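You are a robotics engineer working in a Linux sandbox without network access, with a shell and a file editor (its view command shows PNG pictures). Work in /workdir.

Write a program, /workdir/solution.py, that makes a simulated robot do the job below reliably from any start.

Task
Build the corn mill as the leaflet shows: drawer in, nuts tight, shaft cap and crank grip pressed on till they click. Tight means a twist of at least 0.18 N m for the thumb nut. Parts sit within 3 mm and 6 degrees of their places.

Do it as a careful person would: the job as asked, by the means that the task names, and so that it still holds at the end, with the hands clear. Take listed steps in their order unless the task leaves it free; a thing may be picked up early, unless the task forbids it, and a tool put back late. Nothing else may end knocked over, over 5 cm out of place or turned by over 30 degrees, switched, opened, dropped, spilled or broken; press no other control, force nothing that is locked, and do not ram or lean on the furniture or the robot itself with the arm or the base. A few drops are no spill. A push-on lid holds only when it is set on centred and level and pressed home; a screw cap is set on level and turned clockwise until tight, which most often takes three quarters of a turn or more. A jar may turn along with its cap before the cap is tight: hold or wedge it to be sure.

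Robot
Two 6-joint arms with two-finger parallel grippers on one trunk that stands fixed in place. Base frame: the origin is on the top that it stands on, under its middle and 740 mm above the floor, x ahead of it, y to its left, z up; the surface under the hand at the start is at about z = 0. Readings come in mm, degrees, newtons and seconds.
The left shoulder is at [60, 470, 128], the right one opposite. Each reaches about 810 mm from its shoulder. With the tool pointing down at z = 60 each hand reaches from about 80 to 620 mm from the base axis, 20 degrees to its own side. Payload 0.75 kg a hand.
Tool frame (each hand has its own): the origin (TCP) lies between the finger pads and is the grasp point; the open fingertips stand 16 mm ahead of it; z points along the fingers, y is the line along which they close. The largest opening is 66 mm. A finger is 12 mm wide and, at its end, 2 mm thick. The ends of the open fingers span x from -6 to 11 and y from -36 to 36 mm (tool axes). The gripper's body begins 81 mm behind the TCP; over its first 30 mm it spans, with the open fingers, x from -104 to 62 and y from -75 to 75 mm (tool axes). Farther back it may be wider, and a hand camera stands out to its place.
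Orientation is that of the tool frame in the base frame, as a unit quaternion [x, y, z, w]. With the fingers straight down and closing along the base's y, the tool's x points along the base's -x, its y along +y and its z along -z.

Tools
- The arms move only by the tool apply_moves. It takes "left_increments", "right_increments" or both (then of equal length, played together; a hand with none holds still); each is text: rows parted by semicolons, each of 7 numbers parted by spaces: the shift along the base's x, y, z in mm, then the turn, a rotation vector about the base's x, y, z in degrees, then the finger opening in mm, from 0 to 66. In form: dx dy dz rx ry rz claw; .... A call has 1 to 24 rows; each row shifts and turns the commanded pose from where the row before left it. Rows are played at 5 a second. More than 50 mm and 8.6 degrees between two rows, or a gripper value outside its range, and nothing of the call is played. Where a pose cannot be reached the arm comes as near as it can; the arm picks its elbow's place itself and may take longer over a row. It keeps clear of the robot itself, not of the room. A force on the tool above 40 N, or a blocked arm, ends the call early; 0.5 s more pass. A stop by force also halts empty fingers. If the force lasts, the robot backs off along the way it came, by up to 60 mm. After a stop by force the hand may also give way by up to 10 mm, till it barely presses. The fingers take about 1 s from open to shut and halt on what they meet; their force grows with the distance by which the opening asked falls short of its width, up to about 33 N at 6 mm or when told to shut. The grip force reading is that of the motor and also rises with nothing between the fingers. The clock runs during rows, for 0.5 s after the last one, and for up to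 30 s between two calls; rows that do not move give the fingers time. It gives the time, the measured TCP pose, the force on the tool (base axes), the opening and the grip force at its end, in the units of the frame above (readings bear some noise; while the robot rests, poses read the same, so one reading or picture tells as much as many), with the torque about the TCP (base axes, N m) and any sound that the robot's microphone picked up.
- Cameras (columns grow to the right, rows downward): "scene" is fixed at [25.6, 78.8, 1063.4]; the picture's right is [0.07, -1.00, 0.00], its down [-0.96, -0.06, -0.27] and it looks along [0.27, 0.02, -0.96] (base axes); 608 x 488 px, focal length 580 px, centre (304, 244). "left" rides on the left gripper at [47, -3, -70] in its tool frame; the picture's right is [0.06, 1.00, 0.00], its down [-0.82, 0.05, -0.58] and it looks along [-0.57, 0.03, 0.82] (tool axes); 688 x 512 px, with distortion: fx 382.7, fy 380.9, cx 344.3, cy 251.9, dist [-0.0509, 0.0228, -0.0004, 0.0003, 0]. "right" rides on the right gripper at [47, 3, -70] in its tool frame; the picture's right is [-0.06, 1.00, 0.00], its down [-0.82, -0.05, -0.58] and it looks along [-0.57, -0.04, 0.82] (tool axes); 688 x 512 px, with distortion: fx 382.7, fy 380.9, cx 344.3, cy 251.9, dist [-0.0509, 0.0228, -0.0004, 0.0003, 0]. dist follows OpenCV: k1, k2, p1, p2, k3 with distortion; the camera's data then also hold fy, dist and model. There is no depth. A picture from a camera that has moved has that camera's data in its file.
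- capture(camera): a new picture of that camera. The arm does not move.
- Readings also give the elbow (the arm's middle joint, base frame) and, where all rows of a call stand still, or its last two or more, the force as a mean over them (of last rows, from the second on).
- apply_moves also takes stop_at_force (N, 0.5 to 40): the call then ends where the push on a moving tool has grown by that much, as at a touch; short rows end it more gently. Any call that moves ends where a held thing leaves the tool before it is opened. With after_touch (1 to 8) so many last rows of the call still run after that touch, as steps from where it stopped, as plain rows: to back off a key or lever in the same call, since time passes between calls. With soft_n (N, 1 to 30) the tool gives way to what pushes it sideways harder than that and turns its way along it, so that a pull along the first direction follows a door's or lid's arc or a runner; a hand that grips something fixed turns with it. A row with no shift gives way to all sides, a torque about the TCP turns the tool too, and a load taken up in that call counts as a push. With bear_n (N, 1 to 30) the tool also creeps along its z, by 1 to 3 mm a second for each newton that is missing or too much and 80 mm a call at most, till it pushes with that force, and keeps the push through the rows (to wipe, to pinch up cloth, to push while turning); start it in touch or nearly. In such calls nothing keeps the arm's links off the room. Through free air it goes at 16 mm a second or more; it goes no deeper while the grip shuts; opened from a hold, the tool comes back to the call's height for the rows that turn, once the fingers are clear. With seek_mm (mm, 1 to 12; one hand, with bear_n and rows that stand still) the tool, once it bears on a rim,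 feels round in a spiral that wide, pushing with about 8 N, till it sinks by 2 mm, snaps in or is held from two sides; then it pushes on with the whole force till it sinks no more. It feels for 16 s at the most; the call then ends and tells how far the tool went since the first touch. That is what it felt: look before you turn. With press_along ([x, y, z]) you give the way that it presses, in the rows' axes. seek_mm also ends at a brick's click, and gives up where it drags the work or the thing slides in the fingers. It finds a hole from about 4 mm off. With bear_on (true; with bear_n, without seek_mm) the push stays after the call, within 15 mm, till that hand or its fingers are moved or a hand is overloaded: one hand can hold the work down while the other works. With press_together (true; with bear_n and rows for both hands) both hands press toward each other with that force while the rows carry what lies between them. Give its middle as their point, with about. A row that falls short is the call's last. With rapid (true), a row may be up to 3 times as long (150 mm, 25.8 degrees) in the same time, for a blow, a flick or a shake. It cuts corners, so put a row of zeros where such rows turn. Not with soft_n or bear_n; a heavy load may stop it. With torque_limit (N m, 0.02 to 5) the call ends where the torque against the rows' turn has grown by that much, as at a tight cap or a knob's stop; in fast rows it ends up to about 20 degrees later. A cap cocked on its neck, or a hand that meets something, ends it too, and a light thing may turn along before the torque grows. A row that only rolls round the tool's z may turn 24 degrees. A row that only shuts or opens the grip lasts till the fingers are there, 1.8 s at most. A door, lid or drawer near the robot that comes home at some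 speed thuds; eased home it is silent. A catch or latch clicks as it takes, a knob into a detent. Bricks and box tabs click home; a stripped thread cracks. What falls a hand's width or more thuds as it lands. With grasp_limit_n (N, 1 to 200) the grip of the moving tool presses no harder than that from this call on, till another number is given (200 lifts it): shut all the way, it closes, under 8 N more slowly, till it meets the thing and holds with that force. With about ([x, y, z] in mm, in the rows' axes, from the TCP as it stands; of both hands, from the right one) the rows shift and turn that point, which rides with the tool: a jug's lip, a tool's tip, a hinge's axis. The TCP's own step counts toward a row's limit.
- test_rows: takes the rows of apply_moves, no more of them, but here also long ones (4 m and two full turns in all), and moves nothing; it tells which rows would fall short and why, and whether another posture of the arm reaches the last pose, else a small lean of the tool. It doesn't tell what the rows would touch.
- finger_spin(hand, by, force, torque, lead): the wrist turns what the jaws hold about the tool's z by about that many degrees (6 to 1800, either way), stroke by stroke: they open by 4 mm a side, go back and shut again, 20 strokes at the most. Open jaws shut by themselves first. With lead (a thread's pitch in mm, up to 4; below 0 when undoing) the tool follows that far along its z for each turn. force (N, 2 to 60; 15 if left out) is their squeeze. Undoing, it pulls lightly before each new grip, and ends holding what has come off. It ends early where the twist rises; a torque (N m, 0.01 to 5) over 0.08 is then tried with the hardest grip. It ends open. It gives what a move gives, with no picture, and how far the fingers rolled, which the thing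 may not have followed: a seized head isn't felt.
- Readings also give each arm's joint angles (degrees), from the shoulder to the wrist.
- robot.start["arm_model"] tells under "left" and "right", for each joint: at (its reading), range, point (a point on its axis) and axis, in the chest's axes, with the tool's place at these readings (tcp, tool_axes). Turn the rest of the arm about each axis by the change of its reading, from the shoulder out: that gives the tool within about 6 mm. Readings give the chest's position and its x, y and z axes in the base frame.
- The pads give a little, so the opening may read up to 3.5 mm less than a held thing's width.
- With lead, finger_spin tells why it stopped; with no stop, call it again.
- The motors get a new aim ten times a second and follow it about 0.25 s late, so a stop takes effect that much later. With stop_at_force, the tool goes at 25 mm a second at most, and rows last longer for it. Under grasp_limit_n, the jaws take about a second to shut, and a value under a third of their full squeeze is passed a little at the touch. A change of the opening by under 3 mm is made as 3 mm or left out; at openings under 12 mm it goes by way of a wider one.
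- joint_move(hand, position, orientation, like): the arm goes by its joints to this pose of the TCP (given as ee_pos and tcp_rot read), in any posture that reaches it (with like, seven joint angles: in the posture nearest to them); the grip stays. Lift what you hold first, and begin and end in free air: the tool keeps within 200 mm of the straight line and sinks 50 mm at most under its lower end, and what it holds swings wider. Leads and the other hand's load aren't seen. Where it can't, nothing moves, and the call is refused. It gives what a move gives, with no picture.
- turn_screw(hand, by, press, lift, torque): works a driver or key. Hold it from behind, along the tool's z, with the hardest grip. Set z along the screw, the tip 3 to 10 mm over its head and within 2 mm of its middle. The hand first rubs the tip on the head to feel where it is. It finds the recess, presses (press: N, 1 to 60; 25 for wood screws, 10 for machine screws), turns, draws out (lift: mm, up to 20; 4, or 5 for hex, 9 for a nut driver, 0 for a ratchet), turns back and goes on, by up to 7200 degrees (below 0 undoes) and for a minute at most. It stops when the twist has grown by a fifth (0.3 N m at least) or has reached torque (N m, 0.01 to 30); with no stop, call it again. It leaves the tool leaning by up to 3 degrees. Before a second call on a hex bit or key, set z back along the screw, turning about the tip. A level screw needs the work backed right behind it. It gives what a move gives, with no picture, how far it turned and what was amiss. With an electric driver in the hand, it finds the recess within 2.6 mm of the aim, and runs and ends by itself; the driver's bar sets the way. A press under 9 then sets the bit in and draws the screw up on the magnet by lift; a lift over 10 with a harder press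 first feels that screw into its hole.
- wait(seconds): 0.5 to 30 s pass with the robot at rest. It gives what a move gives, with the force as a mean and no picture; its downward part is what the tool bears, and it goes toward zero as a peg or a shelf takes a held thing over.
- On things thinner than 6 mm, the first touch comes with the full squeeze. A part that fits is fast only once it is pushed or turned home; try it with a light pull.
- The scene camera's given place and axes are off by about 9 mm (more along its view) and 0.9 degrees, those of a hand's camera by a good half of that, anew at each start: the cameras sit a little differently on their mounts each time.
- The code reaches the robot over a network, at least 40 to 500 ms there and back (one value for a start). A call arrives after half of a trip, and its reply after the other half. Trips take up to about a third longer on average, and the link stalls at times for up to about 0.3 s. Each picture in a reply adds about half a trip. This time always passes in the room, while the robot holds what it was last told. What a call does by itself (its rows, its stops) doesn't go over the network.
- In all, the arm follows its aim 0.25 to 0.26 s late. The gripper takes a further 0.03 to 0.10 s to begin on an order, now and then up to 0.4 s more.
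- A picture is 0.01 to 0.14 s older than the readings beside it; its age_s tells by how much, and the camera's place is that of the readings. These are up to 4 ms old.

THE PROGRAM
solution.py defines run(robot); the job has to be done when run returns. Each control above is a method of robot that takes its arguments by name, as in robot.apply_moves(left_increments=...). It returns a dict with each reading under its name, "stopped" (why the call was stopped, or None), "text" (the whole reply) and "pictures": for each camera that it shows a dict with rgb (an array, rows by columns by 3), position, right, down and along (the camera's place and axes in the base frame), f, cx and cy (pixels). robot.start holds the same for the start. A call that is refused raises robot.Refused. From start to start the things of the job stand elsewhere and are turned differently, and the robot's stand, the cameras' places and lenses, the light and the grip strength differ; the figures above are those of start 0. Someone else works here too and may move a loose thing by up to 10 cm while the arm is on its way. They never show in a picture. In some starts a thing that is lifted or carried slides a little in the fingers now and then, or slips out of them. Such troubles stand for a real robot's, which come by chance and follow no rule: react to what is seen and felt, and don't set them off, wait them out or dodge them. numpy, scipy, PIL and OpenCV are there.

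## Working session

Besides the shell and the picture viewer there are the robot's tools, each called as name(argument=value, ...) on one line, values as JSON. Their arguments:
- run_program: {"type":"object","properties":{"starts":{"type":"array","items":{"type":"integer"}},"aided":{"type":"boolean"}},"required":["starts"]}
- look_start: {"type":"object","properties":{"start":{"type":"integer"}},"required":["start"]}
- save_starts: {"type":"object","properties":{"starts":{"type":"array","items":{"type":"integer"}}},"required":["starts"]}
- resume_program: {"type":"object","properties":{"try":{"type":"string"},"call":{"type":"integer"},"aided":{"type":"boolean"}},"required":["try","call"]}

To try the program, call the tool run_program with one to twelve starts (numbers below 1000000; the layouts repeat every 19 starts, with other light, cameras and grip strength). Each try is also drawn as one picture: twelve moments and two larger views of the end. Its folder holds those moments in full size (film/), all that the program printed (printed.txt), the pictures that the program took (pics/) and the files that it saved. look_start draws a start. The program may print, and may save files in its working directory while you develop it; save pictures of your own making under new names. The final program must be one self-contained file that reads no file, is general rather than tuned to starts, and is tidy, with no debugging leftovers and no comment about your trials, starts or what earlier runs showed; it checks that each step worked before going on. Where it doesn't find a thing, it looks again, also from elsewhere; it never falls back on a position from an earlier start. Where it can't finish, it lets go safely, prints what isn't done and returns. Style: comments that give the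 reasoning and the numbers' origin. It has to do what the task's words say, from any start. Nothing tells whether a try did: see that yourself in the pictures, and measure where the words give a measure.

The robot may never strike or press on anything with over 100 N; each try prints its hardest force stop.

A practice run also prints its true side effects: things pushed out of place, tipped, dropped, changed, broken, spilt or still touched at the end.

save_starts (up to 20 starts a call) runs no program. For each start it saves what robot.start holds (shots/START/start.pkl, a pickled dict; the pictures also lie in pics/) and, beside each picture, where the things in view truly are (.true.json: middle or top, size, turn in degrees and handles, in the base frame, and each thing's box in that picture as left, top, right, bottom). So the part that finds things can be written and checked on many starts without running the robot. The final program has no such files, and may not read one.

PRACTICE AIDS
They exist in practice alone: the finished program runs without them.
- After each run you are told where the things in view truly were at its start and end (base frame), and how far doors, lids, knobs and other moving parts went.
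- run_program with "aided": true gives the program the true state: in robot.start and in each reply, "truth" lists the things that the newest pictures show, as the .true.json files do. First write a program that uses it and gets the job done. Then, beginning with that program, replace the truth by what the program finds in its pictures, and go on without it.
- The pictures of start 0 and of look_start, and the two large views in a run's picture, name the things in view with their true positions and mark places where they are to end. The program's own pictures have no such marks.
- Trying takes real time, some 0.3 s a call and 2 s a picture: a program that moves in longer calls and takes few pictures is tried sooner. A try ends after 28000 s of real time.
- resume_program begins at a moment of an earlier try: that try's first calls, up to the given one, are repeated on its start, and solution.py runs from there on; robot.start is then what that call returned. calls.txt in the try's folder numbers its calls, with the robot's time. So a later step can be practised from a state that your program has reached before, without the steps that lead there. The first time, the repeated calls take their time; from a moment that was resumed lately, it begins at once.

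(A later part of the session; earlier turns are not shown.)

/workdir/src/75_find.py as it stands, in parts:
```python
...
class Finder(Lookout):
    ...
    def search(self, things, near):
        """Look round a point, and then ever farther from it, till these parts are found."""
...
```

```bash
cd /workdir; grep -h "held burr shaft" runs/02[2-6]*/notes.txt | awk '{print $5,$6,$7,$8,$9,$10,$11,$12,$13}' | sort -n | head -24; echo; grep -H " held " runs/02[2-6]*/notes.txt | python3 -c "
import sys,re
for l in sys.stdin:
    m=re.search(r'\[(.*)\]',l)
    if m:
        g=[float(x) for x in m.group(1).split()]
        if max(abs(x) for x in g[3:])>5 or max(abs(x) for x in g[:3])>7: print(l.strip().replace('runs/','').replace('/notes.txt',''))
"
```

```text
0.35 28 9.20 [0.6 0.4 0.3 0.0 0.3 0.1]
0.47 52 8.20 [1.4 0.3 0.0 -0.1 0.5 -0.0]
0.47 54 8.30 [0.1 -0.4 -0.1 0.1 -0.0 -0.0]
0.51 56 7.90 [-0.6 -0.5 -0.1 0.1 -0.3 -0.0]
0.51 58 8.30 [-0.7 -0.1 -0.0 -0.1 -0.5 -0.0]
0.52 63 7.40 [-0.0 0.2 0.1 0.1 -0.2 -0.0]
0.55 63 7.30 [-0.1 -0.2 -0.1 0.3 -0.2 0.0]
0.56 64 8.40 [0.5 0.2 0.0 -0.2 0.2 0.0]
0.61 69 7.20 [0.7 0.0 -0.1 -0.1 0.5 0.0]
0.61 77 7.30 [-2.5 -0.3 -3.4 0.2 -1.6 -0.0]
0.62 72 8.20 [0.6 -0.3 -0.0 0.2 0.0 -0.0]
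0.63 75 7.20 [0.0 -0.3 0.0 0.4 -0.3 0.0]
0.63 81 8.00 [0.0 -0.0 0.2 -0.2 -0.1 0.0]
0.64 66 7.10 [-0.0 0.0 0.0 0.0 0.2 -0.1]
0.65 80 8.20 [-0.2 -0.2 0.0 -0.1 -0.2 0.0]
0.66 34 7.30 [-57.0 3.0 -9.9 -1.5 -26.4 -0.0]
0.67 85 7.40 [-1.9 -0.1 0.3 -0.2 -0.9 -0.0]
0.68 76 7.40 [-0.3 -0.3 -0.1 -0.1 -0.3 -0.0]
0.68 77 8.00 [-0.5 -0.5 -0.0 0.0 -0.2 -0.0]
0.68 78 8.10 [0.3 -0.3 -0.1 0.2 0.2 0.0]
0.69 77 8.30 [-0.8 0.1 -0.1 -0.0 -0.4 0.0]
0.71 82 7.40 [-1.1 0.0 0.2 -0.0 -1.4 -0.0]
0.71 90 7.40 [1.0 0.5 2.8 -0.3 0.1 0.1]
0.72 80 8.10 [0.1 -0.3 -0.1 0.0 -0.3 -0.0]
Traceback (most recent call last):
  File "<string>", line 7, in <module>
    if max(abs(x) for x in g[3:])>5 or max(abs(x) for x in g[:3])>7: print(l.strip().replace('runs/','').replace('/notes.txt',''))
       ~~~^^^^^^^^^^^^^^^^^^^^^^^
ValueError: max() iterable argument is empty
```

```bash
cd /workdir; grep -H "^[0-9]* held " runs/0[12]*/notes.txt | python3 -c "
import sys,re
n=0
for l in sys.stdin:
    m=re.search(r'\[(.*)\]',l)
    if m:
        g=[float(x) for x in m.group(1).split()]
        if len(g)==6:
            n+=1
            if max(abs(x) for x in g[3:])>4 or max(abs(x) for x in g[:3])>6: print(l.strip().replace('runs/','').replace('/notes.txt',''))
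print(n)
"; sed -n 24,64p runs/026_start48/notes.txt | cut -c1-150; cat src/79_stand.py
```

```text
012_start2:131 held spring 0.75 40 15.10 [-2.5 0.5 0.9 -0.3 -8.2 0.1]
015_start2:479 held thumb nut 0.69 61 24.40 [-2.7 -0.2 4.1 -0.1 8.1 0.2]
024_start30:208 held spring 0.67 41 15.30 [-1.2 0.2 2.4 0.4 -4.1 0.1]
024_start31:246 held spring 0.80 38 15.10 [-2.7 0.4 2.4 0.3 -16.3 0.3]
024_start32:186 held spring 0.71 39 15.00 [-1.6 -0.0 1.0 -0.2 -6.8 -0.0]
024_start36:413 held hopper 0.28 68 5.00 [0.6 -5.0 -6.8 1.6 0.8 0.2]
025_start40:561 held thumb nut 0.74 55 24.60 [-2.4 0.2 -2.2 0.6 -22.1 0.3]
025_start40:818 held collar 0.84 98 31.90 [-0.8 -0.2 5.3 0.6 -4.5 -0.1]
025_start40:995 held crank grip 0.72 54 28.40 [0.2 0.0 0.9 -0.2 -4.3 -0.0]
025_start42:475 held pillar 0.75 69 15.40 [-4.4 -0.1 2.1 0.5 -4.5 0.2]
026_start45:551 held crank grip 0.94 117 28.50 [-0.4 -0.4 5.0 0.5 -10.8 -0.6]
026_start46:529 held thumb nut 0.77 68 24.70 [-2.8 -0.2 2.3 -0.3 -8.0 -0.0]
026_start46:554 held thumb nut 0.84 75 24.30 [-3.4 -0.2 2.9 -0.0 -5.0 0.0]
026_start47:648 held ring burr 0.67 129 47.60 [-6.0 -0.1 -1.9 0.2 -10.4 0.1]
026_start47:743 held shaft cap 0.73 22 16.80 [-0.1 -0.2 0.3 0.0 -4.7 -0.1]
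026_start47:1720 held thumb nut 0.71 56 24.00 [-2.2 -0.1 6.4 -0.1 -3.4 0.0]
026_start47:1742 held thumb nut 0.70 57 24.00 [-4.3 -0.2 6.3 0.2 -3.6 0.0]
026_start48:341 held hopper 0.64 183 54.20 [2.2 0.4 -0.8 -0.0 4.2 0.1]
026_start48:1218 held burr shaft 0.66 34 7.30 [-57.0 3.0 -9.9 -1.5 -26.4 -0.0]
026_start56:246 held spring 0.82 40 15.10 [-3.3 0.4 3.4 -0.1 -9.9 0.0]
026_start56:938 held collar 0.88 93 32.00 [-3.1 -0.3 2.9 0.6 -4.1 -0.1]
449
43 detect thumb nut False [15, 267, -232, 0]
43 detect crank grip False [30, 212, -165, 0] [-14, 330, -113, 0] [-19, 292, -110, 0]
43 detect collar False [23, 412, -167, 0] [-11, 178, -324, 0] [-14, 426, -153, 0]
43 detect shaft cap False [-20, 269, -288, 0] [-21, 201, -232, 0]
43 detect spring False [29, 202, -231, 0] [-5, 347, -283, 0] [-11, 271, -288, 0]
43 detect hopper False [31, 212, 326, 0] [-22, 205, 321, 0] [-33, 251, 356, 0]
43 detect drawer False [8, 368, 332, 0] [-13, 385, 332, 0] [-13, 367, 317, 0]
47 detect drawer True [9, 368, 331, 0] [-5, 368, 327, 0] [-10, 380, 332, 0]
47 detect bridge False [45, 362, 221, 0] [5, 419, 224, 0] [-10, 362, 212, 0]
47 detect shaft cap False [40, 216, 224, 0] [-3, 250, 354, 0] [-7, 383, 390, 0]
47 stand [345.4 -7.7] [145.4 80.3]
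51 mill 0.85 167 [-0.4 -0.4 0.1 -0.2 0.1 -0.1]
58 stopped stopped in row 4 (left hand): the force on the tool passed its limit at 40 N (the readings are from after the  7.70 [-13.4 21.1 -6.7]
58 pull True 139.24 -5.27 [0.0 0.0 9.7] [-13.4 21.1 -6.7] 7.70
60 stopped stopped in row 5 (left hand): the force on the tool passed its limit at 40 N (the readings are from after the  7.70 [-13.0 20.6 -6.9]
60 pull True 137.61 -2.19 [0.0 0.0 11.4] [-13.0 20.6 -6.9] 7.70
62 stopped stopped in row 6 (left hand): the force on the tool passed its limit at 40 N (the readings are from after the  7.70 [-11.8 20.0 -8.1]
62 pull True 135.79 5.21 [0.0 0.0 12.5] [-11.8 20.0 -8.1] 7.70
64 stopped stopped in row 6 (left hand): the force on the tool passed its limit at 40 N (the readings are from after the  7.70 [-13.1 21.0 -6.9]
64 pull True 134.24 5.66 [0.0 0.0 14.2] [-13.1 21.0 -6.9] 7.70
66 stopped stopped in row 6 (left hand): the force on the tool passed its limit at 40 N (the readings are from after the  7.70 [-11.6 18.9 -7.2]
66 pull True 131.69 5.98 [0.0 0.0 15.7] [-11.6 18.9 -7.2] 7.70
68 stopped stopped in row 7 (left hand): the force on the tool passed its limit at 40 N (the readings are from after the  7.70 [-12.3 20.3 -6.6]
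68 pull True 130.22 5.98 [0.0 0.0 17.4] [-12.3 20.3 -6.6] 7.70
70 stopped stopped in row 5 (left hand): the force on the tool passed its limit at 40 N (the readings are from after the  7.70 [-10.3 16.5 -7.6]
70 pull True 128.65 6.03 [0.0 0.0 18.0] [-10.3 16.5 -7.6] 7.70
72 stopped stopped in row 6 (left hand): the force on the tool passed its limit at 40 N (the readings are from after the  7.70 [-6.6 10.6 -4.2]
72 pull True 128.36 8.49 [0.0 0.0 18.0] [-6.6 10.6 -4.2] 7.70
73 stopped stopped in row 6 (left hand): the held thing left the tool; the commanded pose is now the measured one 0.00 [5.0 -8.9 3.7]
74 pull False 126.77 8.83 [0.1 1.4 18.0] [11.3 -22.3 3.5] 0.00
81 turned 0.00
81 mill 0.94 355 [14.0 1.6 0.0 0.0 0.1 5.7]
81 stand [338.7 7.9] [138.7 79.9]
83 mill 0.82 151 [-0.5 -0.4 -0.3 -0.1 0.0 -0.1]
91 pull False 139.89 -1.78 [-8.0 -2.2 10.0] [21.5 -29.5 -6.1] 7.70
92 pull False 132.06 -0.02 [-16.0 -7.1 11.7] [23.3 -25.2 -6.7] 7.70
93 pull False 123.93 0.12 [-24.0 -13.0 12.8] [24.0 -23.2 -8.3] 7.70
94 pull False 115.23 0.32 [-30.1 -17.2 13.6] [23.3 -21.4 -8.9] 7.70
95 pull False 102.42 1.10 [-32.6 -16.9 13.9] [17.8 -14.9 -10.2] 7.80
96 pull False 86.49 2.16 [-31.1 -14.7 14.0] [18.7 -18.0 -10.7] 7.80
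97 pull False 65.39 3.49 [-29.8 -12.4 14.1] [20.1 -22.4 -10.8] 7.70


# ------------------------------------------------------------------------------- placing the body

def beyond(excess):
    return (excess > 0) * (2500 + 150 * excess)


class Stand(Hands):
    """Brings the body to where the left hand can work on it from straight above."""

    slides = 0    # how often it has been slid for the present purpose

    def plan_stand(self, with_lane, gain):
        """The points over which to slide the body to the best stand. That is 300 to 370 mm from
        the left shoulder, near a place for handing over and, at first, has a free lane in front
        of its opening. The drawer passes over the trays' rims, so those may lie in the lane."""
        arm, now = self.left, self.mill.place
        fitted = [part for part in self.parts if part.fitted]
        blocks = self.blocks(self.mill, *fitted)
        xs, ys = (now[k, 3] + 8 * np.arange(np.ceil((a - now[k, 3]) / 8), (b - now[k, 3]) / 8)
                  for k, a, b in ((0, 100, 560), (1, -140, 400)))
        stands = grid(xs, ys)
        outline = np.vstack([skin(MILL)[::2]] + [carry(part.seat, skin(DRAWER))[::2] for part in fitted if part.kind is DRAWER])
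        outline = cv2.convexHull(outline[:, :2].astype(np.float32))[:, 0]
        foot = np.vstack([np.linspace(a, b, 1 + int(np.linalg.norm(b - a) / 14), False) for a, b in zip(outline, np.roll(outline, 1, 0))])
        space = np.min([table_room(stands + now[:3, :2] @ p, blocks) for p in foot], axis=0)

        reach = np.linalg.norm((stands - arm.shoulder)[:, :2], axis=1)
        moved = np.linalg.norm((stands - now[:3, 3])[:, :2], axis=1)
        cost = 3 * np.maximum(0, reach - 370) + 3 * np.maximum(0, 300 - reach) + 0.3 * moved + gain * (moved > 1)
        cost += self.spots(stands, blocks)[1].min(axis=1) + 2 * np.maximum(0, 30 - space)
        # What is beyond a limit costs much, yet is still better than giving up.
        cost += beyond(12 - space) * (moved > 1) + beyond(reach - (520 if with_lane else 420))
        if with_lane:
            drawer = next(part for part in self.parts if part.kind is DRAWER)
            beside = self.blocks(self.mill, drawer, *self.trays)
            lane = np.min([table_room(stands + now[:3, :3] @ p, beside) for p in grid(range(-52, 53, 26), range(-225, -64, 20))], axis=0)
            hand = np.linalg.norm((stands + now[:3, :3] @ (0, -195, 0) - arm.shoulder)[:, :2], axis=1)
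            cost += 4 * np.maximum(0, 30 - lane) + 2 * np.maximum(0, hand - 500) + beyond(10 - lane) + beyond(np.abs(hand - 387) - 168)

        least, chart = min(space[moved.argmin()] - 2, 12), space.reshape(len(xs), len(ys)).astype(np.float32)
        regions = cv2.connectedComponents((chart >= least).astype(np.uint8), connectivity=4)[1].ravel()
        cost += 99999 * (regions != regions[moved.argmin()])

        def free(a, b):
            cells = (np.linspace(a, b, 30)[..., :2] - (xs[0], ys[0])) / 8
            return cv2.remap(chart, cells[..., ::-1].reshape(30, -1, 2).astype(np.float32), None, cv2.INTER_LINEAR,
                             borderMode=cv2.BORDER_REPLICATE).min(axis=0) >= least

        corners = stands[free(now[:3, 3], stands) & (space > 12)]
        for k in np.argsort(cost)[:300]:
            if cost[k] > 9000:
                break
            if free(now[:3, 3], stands[k]).all():
                return [stands[k]] if moved[k] > 1 else []
            through = corners[free(corners, stands[k])] if len(corners) else corners
            if len(through):
                detour = np.linalg.norm(through - now[:3, 3], axis=1) + np.linalg.norm(through - stands[k], axis=1)
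                return [through[(detour - 3 * np.minimum(table_room(through, blocks), 120)).argmin()], stands[k]]
        raise Trouble("there is no free place for the mill")

    def grasp_to_slide(self, way):
        """The tool pose, in the body's frame, and the post that it takes: the pin, or a rod where
        the pin is out of reach. The hand stands upright and closes along the pull: so the pads
        cannot slip off, and they keep the body from tipping."""
        arm, mill, options = self.left, self.mill, []
        others = self.blocks(mill)
        for x in (0, ROD, -ROD):
            rods = mill.blocks()[[k for k, at in ((4, ROD), (5, -ROD)) if at != x]]
            for yaw, lean in itertools.product((*range(-120, -59, 10), *range(60, 121, 10)), (0, 8, 16)):
                tool = pinch(carry(mill.place, (x, 0, 90 + lean / 3)), bearing(way) + yaw, lean)
                if self.clear(arm, tool, 26, np.vstack([rods, others])) > 2.5:
                    cost = abs(x) + abs(abs(yaw) - 90) + 3 * lean + abs(arm.joints_for(tool, 601.0)[5]) / 10
                    options.append((cost, inverse(mill.place) @ tool, x))
        if not options:
            raise Trouble("the mill's body is out of reach")
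        return min(options, key=lambda option: option[0])[1:]

    def slide_mill(self, to):
        """The body weighs some 2.5 kg, too much to lift, so it is drawn over the table."""
        arm, mill = self.left, self.mill
        grasp, post = self.grasp_to_slide(to - mill.at)
        self.clear_for(arm)
        self.travel(arm, raised(arm, mill.place @ grasp, 215), 26)
        self.mill_picture(arm)
        tool, way = mill.place @ grasp, (to - mill.at) * (1, 1, 0)
        way *= min(1.0, (90 if post else 140) / np.linalg.norm(way))    # it turns as it goes, most when drawn by a rod
        for rise in (60, 35, 12):
            arm.go(raised(arm, tool, tool[2, 3] + rise), 20)
        arm.settle(tool, within=1.5, tries=3)
        if not 4 < arm.grip(0) < 13:
            arm.grip(26)
            raise Trouble("the fingers did not close on the mill's pin")
        lead, along, stopped = np.array([0, 0, 8.0]), unit(way), True
        for _ in range(30):
            gone = arm.tool[:3, 3] - tool[:3, 3]
            left = (way - gone) @ along
            if left < 6 or gone[2] > 9 or arm.width < 3:
                break
            # The hand draws up by some 10 N, which eases the friction, and its order runs ahead.
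            if stopped:
                arm.move(shifted(tool, gone * (1, 1, 0) + lead[2] * UP), 8, learn=False)
            aim = tool[:3, 3] + along * (gone @ along + min(left, 20))
            stopped = arm.move(pose(tool[:3, :3], aim + lead), 6, learn=False)
            miss = (aim - arm.tool[:3, 3]) * (1, 1, 0)
            lead = lead + np.clip(0.6 * miss, -8, 8) * (not stopped)
            lead[2] = np.clip(lead[2] + 0.4 * (arm.force[2] + 11), 0, 18)
            note("pull", bool(stopped), left, gone[2], lead, arm.force, arm.width)
        moved = (arm.tool[:3, 3] - tool[:3, 3]) * (1, 1, 0)
        arm.go(shifted(tool, moved), 10, learn=False)
        arm.relax()
        arm.grip(30)
        self.put_mill(shifted(mill.place, moved))
        self.mark = None
        arm.go(shifted(arm.tool, 50 * UP), 20)
        arm.go(raised(arm, arm.tool, 225), 30)
        view = self.look_at(arm, mill.at + 60 * UP, 0, 215)
        if view is not None:
            turned = [nudged(mill.place, np.r_[np.zeros(5), yaw], carry(mill.place, (post, 0, 0))) for yaw in range(-85, 86, 5)]
            self.put_mill(levelled(max((slide(view, BODY, T, 12, blur=2) for T in turned), key=lambda t: t[1])[0], 0.0))
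            note("turned", yaw_of(mill.place) - yaw_of(turned[17]))
        if view is None or not self.sight_mill(view, True):
            self.lose_mill()
            raise Trouble("the mill is not seen after sliding it")

    def place_mill(self, with_lane):
        if self.mill.place is None:
            self.find_mill()
        # The longer it takes, the more a stand has to gain over the present one.
        while self.slides < 14:
            stops = self.plan_stand(with_lane, 60 * 1.7 ** max(0, self.slides - 1))
            note("stand", self.mill.at[:2], *(p[:2] for p in stops))
            if not stops:
                return
            self.slides += 1
            self.slide_mill(stops[0])
```

```bash
cd /workdir; cat src/75_find.py; cat dev/drops.py
```

```text
# ---------------------------------------------------------------------------------------- finding

# Colours are ranges of a picture's tint.
RED = [(0.65, 9), (-1.0, 0.3), (0, 9)]
BRASS = [(0.2, 0.65), (-9, -0.72), (3.8, 9)]
WOOD = [(0.24, 0.56), (-0.72, -0.33), (3.8, 9)]
BLACK = [(-0.1, 0.32), (-0.36, 0.1), (0, 4.62)]
STEEL = [(-0.05, 0.3), (-0.38, 0.05), (3.6, 5.3)]
WHITE = [(-0.1, 0.24), (-0.33, 0.05), (4.6, 9)]
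CREAM = [(-0.05, 0.24), (-0.4, -0.15), (4.6, 9)]
# For each kind its colour, and a patch by which it is noticed: colour, middle and width. The most
# telling kinds come first, since what is found is not looked at again for the others.
LOOKS = {MILL: (BLACK, BLACK, (0, 0, DECK), 100), HOPPER: (RED, RED, (0, 0, 45), 70), DRAWER: (WOOD, BRASS, (0, -62, 25), 18),
         BRIDGE: (BLACK, BLACK, (0, 0, 8), 22), CRANK: (RED, RED, (0, 0, 10), 20), RING: (STEEL, STEEL, (0, 0, 25), 40),
         SHAFT: (STEEL, STEEL, (0, 0, 12), 20), PILLAR: (BRASS, BRASS, (0, 0, 40), 14), NUT: (BRASS, BRASS, (0, 0, 9), 22),
         GRIP: (WOOD, WOOD, (0, 0, 25), 24), COLLAR: (WHITE, WHITE, (0, 0, 13), 28), CAP: (BLACK, BLACK, (0, 0, 9), 15),
         SPRING: (STEEL, STEEL, (0, 0, 8), 14)}


# How else a part can come to rest after a fall: turned by so much about its x and then about y.
# The odd angles follow from the shapes, such as the shaft's cone.
ON_SIDE, ON_HEAD = (0, 90), (180, 0)
FALLEN = {SPRING: [ON_SIDE], RING: [ON_SIDE], PILLAR: [ON_SIDE], NUT: [ON_SIDE], COLLAR: [ON_SIDE], SHAFT: [(0, 95.4)],
          GRIP: [(0, 79.4), ON_SIDE, ON_HEAD], CAP: [ON_SIDE, ON_HEAD], HOPPER: [(0, 75.1), ON_HEAD], BRIDGE: [(90, 0)],
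          CRANK: [(180, -5.2), (90, 2.9), (-90, 2.9)], DRAWER: []}


def resting(kind, rot):
    """A part turned so, with its lowest point on the table."""
    return pose(rot, -UP * (kind.shape.edges(rot.T @ (0, 9000, 0), 2.0)[0] @ rot[2]).min())


@functools.lru_cache(None)
def stances(kind, fallen):
    """A part's poses on a level top, so finely turned that its far end moves by 8 mm a step."""
    poses = []
    for roll, pitch in [(0, 0)] + (FALLEN[kind] if fallen else []):
        place = resting(kind, turn([0, pitch, 0]) @ turn([roll, 0, 0])) if roll or pitch else np.eye(4)
        far = np.linalg.norm(((skin(kind) - LOOKS[kind][2]) @ place[:3, :3].T)[:, :2], axis=1).max()
        yaws = [0] if kind.round and not pitch else np.arange(0, 360 if kind.round else kind.period, min(15, 460 / far))
        poses += [upright(0, 0, 0, yaw) @ place for yaw in yaws]
    return poses


def scan(view, kind, shape, poses, floor, allowed, blur=1.5, most=6):
    """The places where a picture best shows a shape: its edges are tried, in each of the poses,
    wherever the kind's patch of colour may be."""
    _, colour, patch, width = LOOKS[kind]
    step = int(1.5 * blur + 0.5)
    mask = cv2.blur((view.coloured(colour) & ~view.hidden).astype(np.float32), (int(1.2 * width),) * 2)
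    v, u = np.nonzero((mask > 0.35)[::step, ::step])
    hits = []
    for stance in poses if len(u) else ():
        mark = carry(stance, patch)
        if not hits or abs(mark[2] - height) > 1:
            height, pixels = mark[2], step * np.c_[u, v]
            spots = view.on_level(pixels, height + floor(view.on_level(pixels, height)))
            spots = spots[(np.linalg.norm(spots - view.eye, axis=1) < 560) & allowed(spots)]
            cells = np.unique(np.floor(spots[:, :2] / 80), axis=0, return_inverse=True)[1].ravel()
        for cell in np.unique(cells):
            here = spots[cells == cell]
            middle = here.mean(axis=0)
            place = shifted(stance, middle - mark)
            points, runs, weights = view.outline(shape, place, (), 5 * blur, False)
            score = view.agreement(carry(place, points) + (here - middle)[:, None], runs @ place[:3, :3].T, weights, blur, 0.7)
            for _ in range(2):
                k = score.argmax()
                hits.append((score[k], shifted(stance, here[k] - mark)))
                score[np.linalg.norm(here - here[k], axis=1) < width] = -1
    return distinct([hit for hit in hits if hit[0] > 0.06], kind)[:most]


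def distinct(hits, kind):
    """The hits by merit, without those that repeat a better one."""
    kept = []
    for merit, place in sorted(hits, key=lambda hit: -hit[0])[:60]:
        steps = (gap(place, other) for _, other in kept)
        if not any(np.linalg.norm(s[:3]) < 10 and np.linalg.norm(s[3:]) < 20 for s in steps):
            kept.append((merit, place))
    return kept


def weigh(views, kind, guess):
    """How much speaks for a thing at about this place, and the place as the best picture has it.
    Edges that are there count for it and missing ones against; its colour has to be right."""
    merit, best = 0.0, Fit(guess)
    for view in views:
        if len(view.outline(kind.shape, guess, (), 4.0)[0]) < 12:
            continue
        start = slide(view, kind.shape, guess, 5)[0]
        found = fit([view], kind.shape, guess, (3, 3, 1.5, 0.7, 0.7, 6), (), (4, 3, 2), start)
        size = len(view.outline(kind.shape, found.place, (), 4.0)[0]) / len(view.outline(kind.shape, found.place, (), 4.0, False)[0])
        merit += size * (found.share * min(1.0, colour_share(view, kind, found.place) / 0.6) - 0.5)
        best = max(best, found, key=lambda f: f.count)
    return merit / len(views), moved_on_top(guess, best.place, kind)


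def find_tray(views, side):
    """A tray's place on one side of the table: where a 300 x 220 mm window has the most cream
    within it and the most wood round it."""
    xs, ys = np.arange(60, 640, 4), side * np.arange(-60, 620, 4)
    points = grid(xs, ys) + 8 * UP
    cream, wood, seen = np.zeros((3, len(points)), np.float32)
    for view in views:
        pixels = view.project(points)
        shown = view.shows(pixels) & (unit(points - view.eye) @ view.place[:3, 2] > 0.6)
        cream += shown * view.read(view.coloured(CREAM), pixels)
        wood += shown * view.read(view.coloured(WOOD), pixels)
        seen += shown
    cream, wood = ((a / np.maximum(seen, 1)).reshape(len(xs), len(ys)) for a in (cream, wood))
    window, best = grid(np.arange(-200, 201, 4), side * np.arange(-200, 201, 4)), (0.3, None)
    for yaw in np.arange(-90, 90, 1.5):
        out = table_room(window, Thing(TRAY, upright(0, 0, 0, yaw)).blocks()).reshape(101, 101)
        inside, around = (out < 0).astype(np.float32), (np.abs(out - 12) < 12).astype(np.float32)
        score = sum(cv2.filter2D(image, -1, kernel / inside.sum(), borderType=cv2.BORDER_CONSTANT)
                    for image, kernel in ((cream - wood, inside), (wood, around)))
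        i, j = np.unravel_index(score.argmax(), score.shape)
        if score[i, j] > best[0]:
            best = (score[i, j], upright(xs[i], ys[j], 0, yaw))
    note("tray", side, best[0], best[1] is not None and np.r_[best[1][:2, 3], yaw_of(best[1])])
    return best[1]


def lettering(view, place):
    """How much more gold there is on the deck's front, over the opening, than on its back."""
    strips = [view.project(carry(place, grid(range(-30, 31), side * np.arange(42, 60)) + DECK * UP)) for side in (-1, 1)]
    if not all(view.shows(strip).mean() > 0.6 for strip in strips):
        return 0.0
    gold = view.tint[..., 0] - view.tint[..., 1] > 0.62
    return np.subtract(*(view.read(gold, strip[view.shows(strip)]).mean() for strip in strips))


def sweep(near):
    """Points all over the table, by their distance from a first one."""
    points = grid(range(130, 440, 150), range(-520, 530, 210))
    return [near * np.array([1.0, 1.0, 0.0])] + sorted(points, key=lambda p: np.linalg.norm(p - near))


class Finder(Lookout):
    """Searches the table for things whose places are not known."""

    def nearer(self, point):
        """The hand that sees a point better; the left one, which does the fine work, is preferred."""
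        return self.left if self.left.range_to(point) < max(560, self.right.range_to(point)) else self.right

    def spot_mill(self, view):
        """The mill's place in a picture, though maybe turned by half a turn; or None."""
        if view is None:
            return None
        body, deck = self.mill_shapes()
        hits = scan(view, MILL, deck, [upright(0, 0, 0, yaw) for yaw in range(0, 180, 6)],
                    lambda p: 0.0, lambda p: p[:, 0] > 60, 3.0, 3)
        best = Fit(None)
        for _, guess in hits:
            for yaw in (0, 180):
                found = lock_on(view, body, deck, guess @ upright(0, 0, 0, yaw), (15, 15, 15, 4, 4, 6), 16)
                if found.count > 80 and found.share > best.share:
                    best = found
            if best.share > 0.8:
                break
        note("spot mill", best.share, best.count, view=view, items=[(body, best.place, ())] if best.count else [])
        return best.place if best.share > 0.62 else None

    def find_mill(self):
        """Find the body, tell its front from its back, and measure it with the left hand."""
        for point in sweep(np.array([330.0, 80, 0]) if self.mill.haunt is None else self.mill.haunt[:3] * (1, 1, 0)):
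            arm = self.nearer(point)
            rough = self.spot_mill(self.look_at(arm, point, 0, 235 if self.mill.haunt is None else 280))
            for side in () if rough is None else (0, 45, -45):
                view = self.look_at(arm, rough[:3, 3] * (1, 1, 0) + 60 * UP, side, 215)
                place = self.spot_mill(view)
                gold = 0.0 if place is None else lettering(view, place)
                note("gold", gold)
                if abs(gold) > 0.1:
                    self.put_mill(levelled(place @ upright(0, 0, 0, 0 if gold > 0 else 180), 0.0))
                    self.mark = None
                    if self.study_mill(self.left, (0, 45, -45), True):
                        return
                    self.lose_mill()
        raise Trouble("the mill's body is not to be seen")

    def veil(self, view):
        """Blank out in a picture all the things that are known already."""
        for thing in [self.mill] + self.parts:
            if thing.place is not None and thing is not view.arm.held:
                view.hidden |= view.cover(thing.kind.shape, thing.place)
        return view

    def candidates(self, views, thing, near=None):
        """The places, with their merit and the best first, where pictures may show a part."""
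        kind, known = thing.kind, self.blocks(*self.trays, *(t for t in self.parts if t.place is None))

        def free(points):
            close = True if near is None else np.linalg.norm((points - near)[:, :2], axis=1) < 30
            return (table_room(points, known) > 0) & (points[:, 0] > -60) & (points[:, 0] < 620) & close

        # Only a part that has been lost may have fallen over, and it is still likelier to stand.
        poses = stances(kind, thing.haunt is not None)
        hits = distinct([hit for view in views for hit in scan(view, kind, kind.shape, poses, self.floor, free, most=10)], kind)
        weighed = [weigh(views, kind, place) for _, place in hits[:6 if thing.haunt is None else 14]]
        weighed = sorted(((merit - 0.03 * (lean_of(place) > 20), place) for merit, place in weighed), key=lambda w: -w[0])
        note("detect " + kind.name, near is not None, *(np.r_[100 * m, T[:2, 3], lean_of(T)].astype(int).tolist() for m, T in weighed[:3]),
             view=views[0] if weighed and thing.haunt is not None else None, items=[(kind.shape, T, ()) for _, T in weighed[:1]])
        return weighed

    def detect(self, views, thing):
        """Look for one part in some pictures of the same ground. What these leave in doubt, its
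        being there or which way up it is, is settled from close by."""
        kind, tried = thing.kind, []
        for merit, place in self.candidates(views, thing):
            point = carry(place, LOOKS[kind][2])
            if merit < -0.12 or len(tried) > 1:
                return
            if any(np.linalg.norm(point - other) < 25 for other in tried):
                continue
            tried.append(point)
            if merit < 0.15 or thing.haunt is not None:
                arm = self.nearer(point)
                drop = next((drop for drop in (115, 135, 165) if self.view_of(arm, point, 0, drop) is not None), 190)
                close = [self.look_at(arm, point, side * np.sign(arm.shoulder[1]), drop) for side in (-25, 45)]
                close = [self.veil(view) for view in close if view is not None]
                if close:
                    merit, place = next(iter(self.candidates(close, thing, point)), (-1.0, None))
            if merit > 0.0:
                thing.place = place
                for view in views:
                    view.hidden |= view.cover(kind.shape, place)
                return

    def detect_all(self, views, things):
        views = [self.veil(view) for view in views if view is not None]
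        for thing in sorted(things, key=lambda t: list(LOOKS).index(t.kind)):
            if thing.place is None and views:
                self.detect(views, thing)

    def search(self, things, near):
        """Look round a point, and then ever farther from it, till these parts are found."""
        for point in sweep(near):
            if all(thing.place is not None for thing in things):
                return
            arm = self.nearer(point)
            self.detect_all([self.look_at(arm, point, side * np.sign(arm.shoulder[1])) for side in (0, 50)], things)
        missing = [thing.kind.name for thing in things if thing.place is None]
        if missing:
            raise Trouble("not found on the table: " + ", ".join(missing))

    def find_all(self):
        """Find the body, on which both arms learn their errors, then each side's tray and parts."""
        if self.mill.place is None:
            self.find_mill()
        if self.study_mill(self.right, (0, 35, -35), True) + self.study_mill(self.left, (0,)) < 3:
            raise Trouble("the two hands do not agree on the mill's place")
        sides = {}
        for arm, tray in zip((self.right, self.left), self.trays):
            side = np.sign(arm.shoulder[1])
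            first = [self.look_at(arm, np.array([330.0, y * side, 0]), 25 * side) for y in (200, 330)]
            rough = find_tray([view for view in first if view is not None], side)
            if rough is None:
                raise Trouble(f"no tray is seen before the {arm.hand} hand")
            views = [self.look_at(arm, rough[:3, 3] + (x, 0, 0), turn * side) for x, turn in ((40, 0), (20, 50), (-120, 0))]
            sides[arm] = [view for view in views if view is not None]
            found = find_tray([view for view in first + views if view is not None], side)
            tray.place = rough if found is None else found
        for views in sides.values():
            self.detect_all(views, self.parts)
        self.search(self.parts, self.trays[1].at - (170, 0, 0))
from devsol import *
def truly(rb,thing,near,tag):
    T=[t for t in rb.capture(camera='scene').get('truth',[]) if t['name']==NAMES.get(thing.kind.name,thing.kind.name)]
    if not T: note(tag,thing.kind.name,'unseen'); return None
    t=min(T,key=lambda t:np.hypot(*(np.array(t['centre'])-near)[:2])); note(tag,thing.kind.name,np.array(t['centre']),'tilt',t['tilt'],'yaw',t['yaw'],t['foot_top_z']); return t
def drops(robot,seed,names=None):
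    rb=Log(robot); rng=np.random.default_rng(seed)
    try:
        job=Job(rb); job.attempt(job.find_all); job.attempt(job.place_mill,False); keep(job,'placed')
        kinds={}
        for t in job.parts[1:]: kinds[t.kind.name]=t
        for name in (names or rng.permutation(list(kinds))):
            t=kinds[name]; note('## DROP',name)
            try:
                job.recover(); home=t.place
                if t.place is None or not t.upright: job.attempt(job.ready,t); home=t.place
                if rng.random()<.6: job.attempt(job.ready,t)
                arm=job.left if job.left.range_to(t.at)<560 else job.right
                hold,_=job.choose(arm,t,[t.place],20); job.pick(arm,t,hold)
                job.travel(arm,raised(arm,arm.tool,arm.tool[2,3]+rng.uniform(90,140)))
                for _ in range(20):
                    goal=nudged(arm.tool,np.r_[rng.normal(0,12,2),0,heading(rng.uniform(0,360))*rng.uniform(15,40)])
                    if job.clear(arm,goal,66,job.blocks())>10: arm.go(goal); break
                t.place=arm.tool@arm.hold; arm.held=None; arm.grip(66); arm.call('wait',seconds=1.5); t.lose(); at0=t.haunt[:3]
                job.clear_for(job.left if arm is job.right else job.right)
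                truly(rb,t,at0,'FELL'); keep(job,'fell '+name)
                job.attempt(job.ready,t); truly(rb,t,t.at,'STOOD')
                if np.linalg.norm(t.at-home[:3,3])>60:
                    arm=job.left if job.left.range_to(home[:3,3])<560 else job.right
                    if arm.range_to(t.at)<560 and room(carry(home,skin(t.kind)),job.blocks(t,*job.trays))>5:
                        hold,_=job.choose(arm,t,[home],30); job.pick(arm,t,hold); job.put(arm,home)
            except Trouble as e:
                note('FAILED',name,e)
                if t.place is None:
                    x=truly(rb,t,t.haunt[:3],'LEFT')
                    t.place=upright(*(x['centre'][:2] if x else (900,900)),0)
        print('done')
    except Exception:
        s=traceback.format_exc(); note('EXC',s.splitlines()[-1]); open('exc.txt','w').write(s); print(s.splitlines()[-1][:150])
    rb.save()
```

View /workdir/runs/027_start62/film.png

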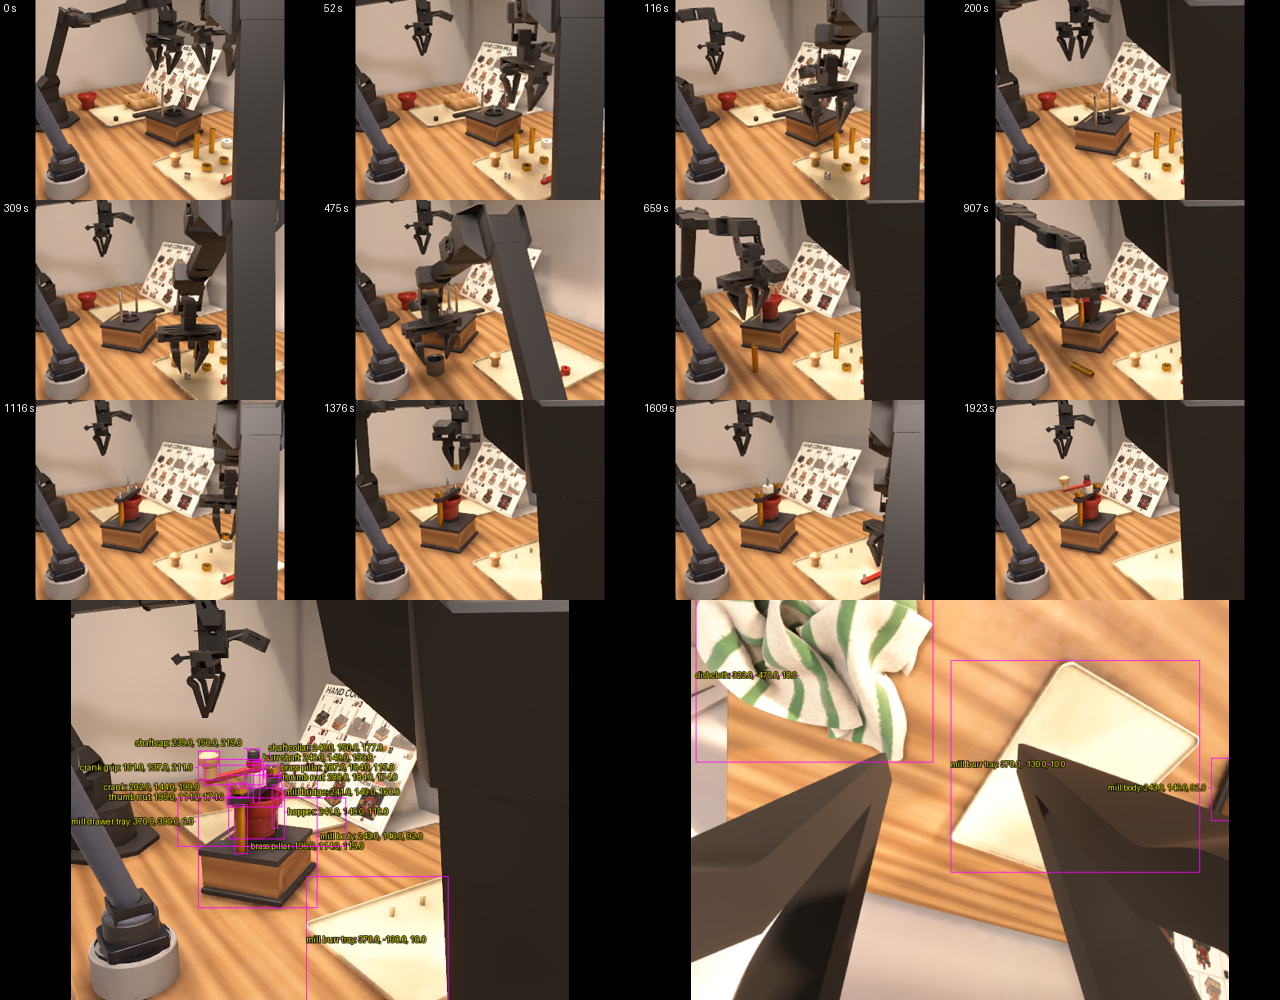

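```bash
cd /workdir; sed -n 235,285p runs/026_start46/notes.txt | cut -c1-130; echo; sed -n 243,262p runs/026_start47/notes.txt | cut -c1-130; echo; sed -n 137,160p runs/026_start48/notes.txt | cut -c1-130; cat dev/dbg.py
```

```text
882 ## DROP hopper
886 sight hopper 0.77 219 [-1.1 1.0 0.0 0.1 0.0 0.0] 0.98
901 FELL hopper unseen
901 == STATE fell hopper 901 t 1941.90
905 detect hopper False [25, 129, 261, 75] [-11, 92, 197, 75] [-18, 106, 200, 75]
909 detect hopper True [26, 130, 261, 75] [-21, 104, 236, 75] [-23, 101, 206, 75]
909 righting hopper left 95.65 [75.1 0.0 53.0 22.1]
911 sight hopper 0.82 97 [0.5 -0.3 0.0 0.1 0.0 0.0] 0.97
924 held hopper 0.86 251 55.30 [-1.0 0.1 0.3 0.0 -0.6 -0.0]
928 put -0.32 [0.9 1.2 8.3]
936 detect hopper False [15, 178, -112, 180] [-12, 146, -69, 75] [-15, 163, -62, 75]
941 detect hopper True [24, 178, -112, 180] [-35, 205, -103, 75] [-35, 149, -139, 75]
941 righting hopper left 68.82 [180.0 43.0 53.0 84.0]
941 righting hopper right 63.70 [180.0 43.0 53.0 84.0]
943 sight hopper 0.84 218 [-0.0 0.0 -0.2 0.4 -0.2 -0.0] 0.97
955 held hopper 0.96 462 54.70 [0.5 -0.0 0.6 -0.1 -0.6 -0.1]
960 put -0.69 [-1.8 -2.6 4.7]
968 detect hopper False [27, 329, -44, 75] [-27, 294, -61, 75] [-28, 345, -18, 75]
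973 detect hopper True [13, 329, -43, 75] [-32, 324, -52, 75] [-32, 272, 21, 75]
973 righting hopper left inf False
973 righting hopper right 93.15 [75.1 0.0 53.0 22.1]
976 sight hopper 0.68 145 [-1.4 -0.6 -0.1 -0.0 -0.0 -0.1] 0.96
986 held hopper 0.89 259 55.40 [0.5 0.0 0.2 -0.0 0.1 0.1]
992 put -3.35 [-7.6 -12.0 7.3]
1002 detect hopper False [24, 215, -17, 180] [-16, 246, 5, 75] [-20, 196, -40, 75]
1008 detect hopper True [5, 215, -16, 180] [-12, 245, 13, 75] [-13, 193, 15, 75]
1008 righting hopper left 75.30 [180.0 43.0 53.0 84.0]
1008 righting hopper right 67.10 [180.0 43.0 53.0 84.0]
1012 sight hopper 0.75 209 [-0.9 -1.4 -0.1 0.4 -0.1 0.0] 0.98
1026 held hopper 0.94 447 55.30 [0.6 -0.0 0.4 -0.0 -0.5 -0.0]
1031 put -3.86 [-5.6 -7.3 6.4]
1039 detect hopper False [23, 326, -38, 75] [-27, 343, -16, 75] [-27, 289, -52, 75]
1044 detect hopper True [19, 327, -37, 75] [-27, 329, -28, 75] [-32, 251, -28, 75]
1044 righting hopper left 110.91 [75.1 0.0 53.0 22.1]
1044 righting hopper right 93.15 [75.1 0.0 53.0 22.1]
1047 sight hopper 0.73 153 [-0.6 -0.3 -0.1 0.0 0.1 -0.0] 0.97
1060 held hopper 0.85 253 55.40 [-0.9 0.1 -0.2 -0.2 0.5 0.9]
1066 put -4.16 [-6.5 -7.4 6.0]
1076 detect hopper False [21, 211, -19, 180] [-15, 245, 2, 75] [-19, 215, 32, 75]
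1082 detect hopper True [5, 212, -19, 180] [-9, 200, 39, 75] [-11, 190, 13, 75]
1082 TROUBLE the hopper cannot be stood up
1082 righting hopper left 75.36 [180.0 43.0 53.0 84.0]
1082 righting hopper right 67.10 [180.0 43.0 53.0 84.0]
1086 sight hopper 0.81 225 [-1.1 -0.9 -0.2 0.4 -0.1 -0.0] 0.98
1101 held hopper 0.96 457 54.50 [0.0 -0.1 0.4 -0.1 -0.6 -0.1]
1106 put -4.62 [-6.3 -6.1 4.8]
1114 detect hopper False [22, 324, -37, 75] [-27, 290, -49, 75] [-29, 343, -17, 75]
1119 detect hopper True [23, 324, -38, 75] [-29, 327, -27, 75] [-32, 259, -42, 75]
1119 righting hopper left 110.53 [75.1 0.0 53.0 22.1]
1119 righting hopper right 93.17 [75.1 0.0 53.0 22.1]
1122 sight hopper 0.79 165 [-0.7 -0.5 -0.1 0.1 0.2 -0.2] 0.97

802 ## DROP hopper
805 sight hopper 0.81 220 [-0.2 0.2 0.0 0.2 0.1 0.0] 0.97
818 FELL hopper [89.0 277.0 36.0] tilt 75 yaw 49.00 [-22.0, 93.0]
818 == STATE fell hopper 818 t 1985.70
822 detect hopper False [28, 118, 285, 75] [-27, 26, 286, 75] [-27, 62, 238, 75]
826 detect hopper True [29, 118, 285, 75] [-24, 86, 306, 75] [-28, 68, 304, 75]
826 righting hopper left 90.56 [75.1 0.0 53.0 22.1]
828 sight hopper 0.81 155 [-0.1 0.7 -0.1 -0.0 0.2 0.0] 0.96
839 held hopper 0.80 223 55.20 [-0.2 -0.1 0.4 0.0 -0.4 -0.1]
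844 put -0.78 [-7.3 7.6 8.9]
852 detect hopper False [-7, 194, -47, 180] [-20, 208, -74, 75] [-21, 199, -80, 75]
856 detect hopper True [-10, 197, -47, 180] [-27, 169, -66, 75] [-27, 224, -40, 75]
862 detect hopper False [-4, 196, -52, 180] [-11, 210, -77, 75] [-12, 197, -1, 75]
866 detect hopper True [-11, 197, -46, 180] [-26, 182, -77, 75] [-28, 169, -64, 75]
872 detect hopper False [-10, 193, -45, 180] [-17, 209, -21, 75] [-19, 203, -19, 75]
878 detect hopper True [-7, 194, -48, 180] [-25, 168, -66, 75] [-30, 181, -76, 75]
882 detect hopper False
887 detect hopper False [-7, 221, -74, 0] [-7, 200, -92, 75] [-8, 224, -114, 75]
891 detect hopper True [-30, 163, -50, 75] [-31, 155, -58, 75] [-32, 206, -21, 75]
895 detect hopper True [-31, 175, -77, 75] [-34, 186, -68, 75] [-35, 227, -31, 75]

273 ## DROP hopper
276 sight hopper 0.69 215 [-1.9 1.8 -0.1 0.0 0.1 0.0] 0.91
290 FELL hopper unseen
290 == STATE fell hopper 290 t 547.20
294 detect hopper False [-10, 195, 341, 75] [-24, 183, 336, 75] [-25, 159, 408, 75]
304 detect hopper True [0, 191, 337, 75] [-7, 180, 338, 75] [-13, 199, 339, 75]
309 detect hopper False [-14, 196, 340, 75] [-22, 163, 417, 75] [-22, 164, 373, 75]
313 detect hopper False [1, 195, 338, 75] [-21, 176, 453, 75] [-23, 208, 359, 75]
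323 detect hopper True [2, 195, 337, 75] [-12, 180, 340, 75] [-13, 208, 341, 75]
323 righting hopper left 91.40 [75.1 0.0 53.0 22.1]
327 sight hopper 0.42 96 [-0.4 4.2 -0.0 0.1 0.0 0.5] 0.96
341 held hopper 0.64 183 54.20 [2.2 0.4 -0.8 -0.0 4.2 0.1]
346 put -1.21 [-6.0 7.0 9.2]
354 detect hopper False [-5, 270, 136, 75] [-11, 242, 165, 75] [-12, 258, 134, 75]
358 detect hopper True [-9, 268, 138, 75] [-25, 226, 195, 75] [-26, 276, 251, 75]
362 detect hopper True [-19, 266, 138, 75] [-25, 236, 182, 75] [-27, 280, 146, 75]
366 detect hopper False [-6, 265, 139, 75] [-20, 275, 135, 75] [-23, 273, 208, 180]
370 detect hopper True [-11, 267, 138, 75] [-24, 281, 250, 75] [-26, 229, 197, 75]
375 detect hopper False [-2, 225, 170, 75] [-3, 269, 136, 75] [-4, 266, 129, 75]
380 detect hopper True [-7, 267, 137, 75] [-25, 276, 133, 75] [-26, 281, 245, 75]
384 detect hopper True [-13, 267, 137, 75] [-29, 235, 202, 75] [-30, 281, 137, 75]
390 detect hopper False [-5, 266, 138, 75] [-11, 239, 218, 75] [-12, 279, 134, 75]
396 detect hopper True [-11, 267, 138, 75] [-22, 281, 251, 75] [-24, 277, 164, 75]
401 detect hopper False [10, 265, 133, 75] [-10, 263, 129, 75] [-11, 275, 136, 75]
import sys,glob,cv2,numpy as np
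# dbg.py run pat1 pat2 ... : montage of debug overlays, cropped round the green dots unless F=1
import os
run=glob.glob(f'/workdir/runs/{sys.argv[1]}*')[0]; fs=[]
for p in sys.argv[2:]: fs+=sorted(glob.glob(f'{run}/dbg/*{p}*'))
size=int(os.environ.get('S',400)); cols=int(os.environ.get('C',3)); pad=int(os.environ.get('P',60)); out=[]
for f in fs:
    im=cv2.imread(f); g=(im[...,1].astype(int)-np.maximum(im[...,0],im[...,2])>110)
    if g.any() and not os.environ.get('F'):
        y,x=np.nonzero(g); im=im[max(y.min()-pad,0):y.max()+pad,max(x.min()-pad,0):x.max()+pad]
    im=im[::-1,::-1]; s=size/max(im.shape[:2]); im=cv2.resize(im,None,fx=s,fy=s,interpolation=cv2.INTER_AREA if s<1 else cv2.INTER_CUBIC)
    cv2.putText(im,os.path.basename(f)[:-4],(2,12),0,.4,(0,255,255),1); out.append(im)
h=max(i.shape[0] for i in out); W=np.zeros((h*((len(out)+cols-1)//cols),size*min(cols,len(out)),3),'uint8')
for k,i in enumerate(out): W[k//cols*h:k//cols*h+i.shape[0],k%cols*size:k%cols*size+i.shape[1]]=i
cv2.imwrite('/tmp/a.png',W); print(len(out),W.shape)
```

```bash
cd /workdir; S=330 C=4 python3 dev/dbg.py 026_start47 0852_ 0856_ 0866_ 0878_; cp /tmp/a.png /tmp/b.png;  S=330 C=4 python3 dev/dbg.py 026_start48 0294_ 0304_ 0354_ 0358_; python3 -c "
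import cv2,numpy as np
cv2.imwrite('/tmp/a.png',np.vstack([cv2.imread('/tmp/b.png'),cv2.imread('/tmp/a.png')]))"
```

```text
4 (330, 1320, 3)
4 (330, 1320, 3)
```

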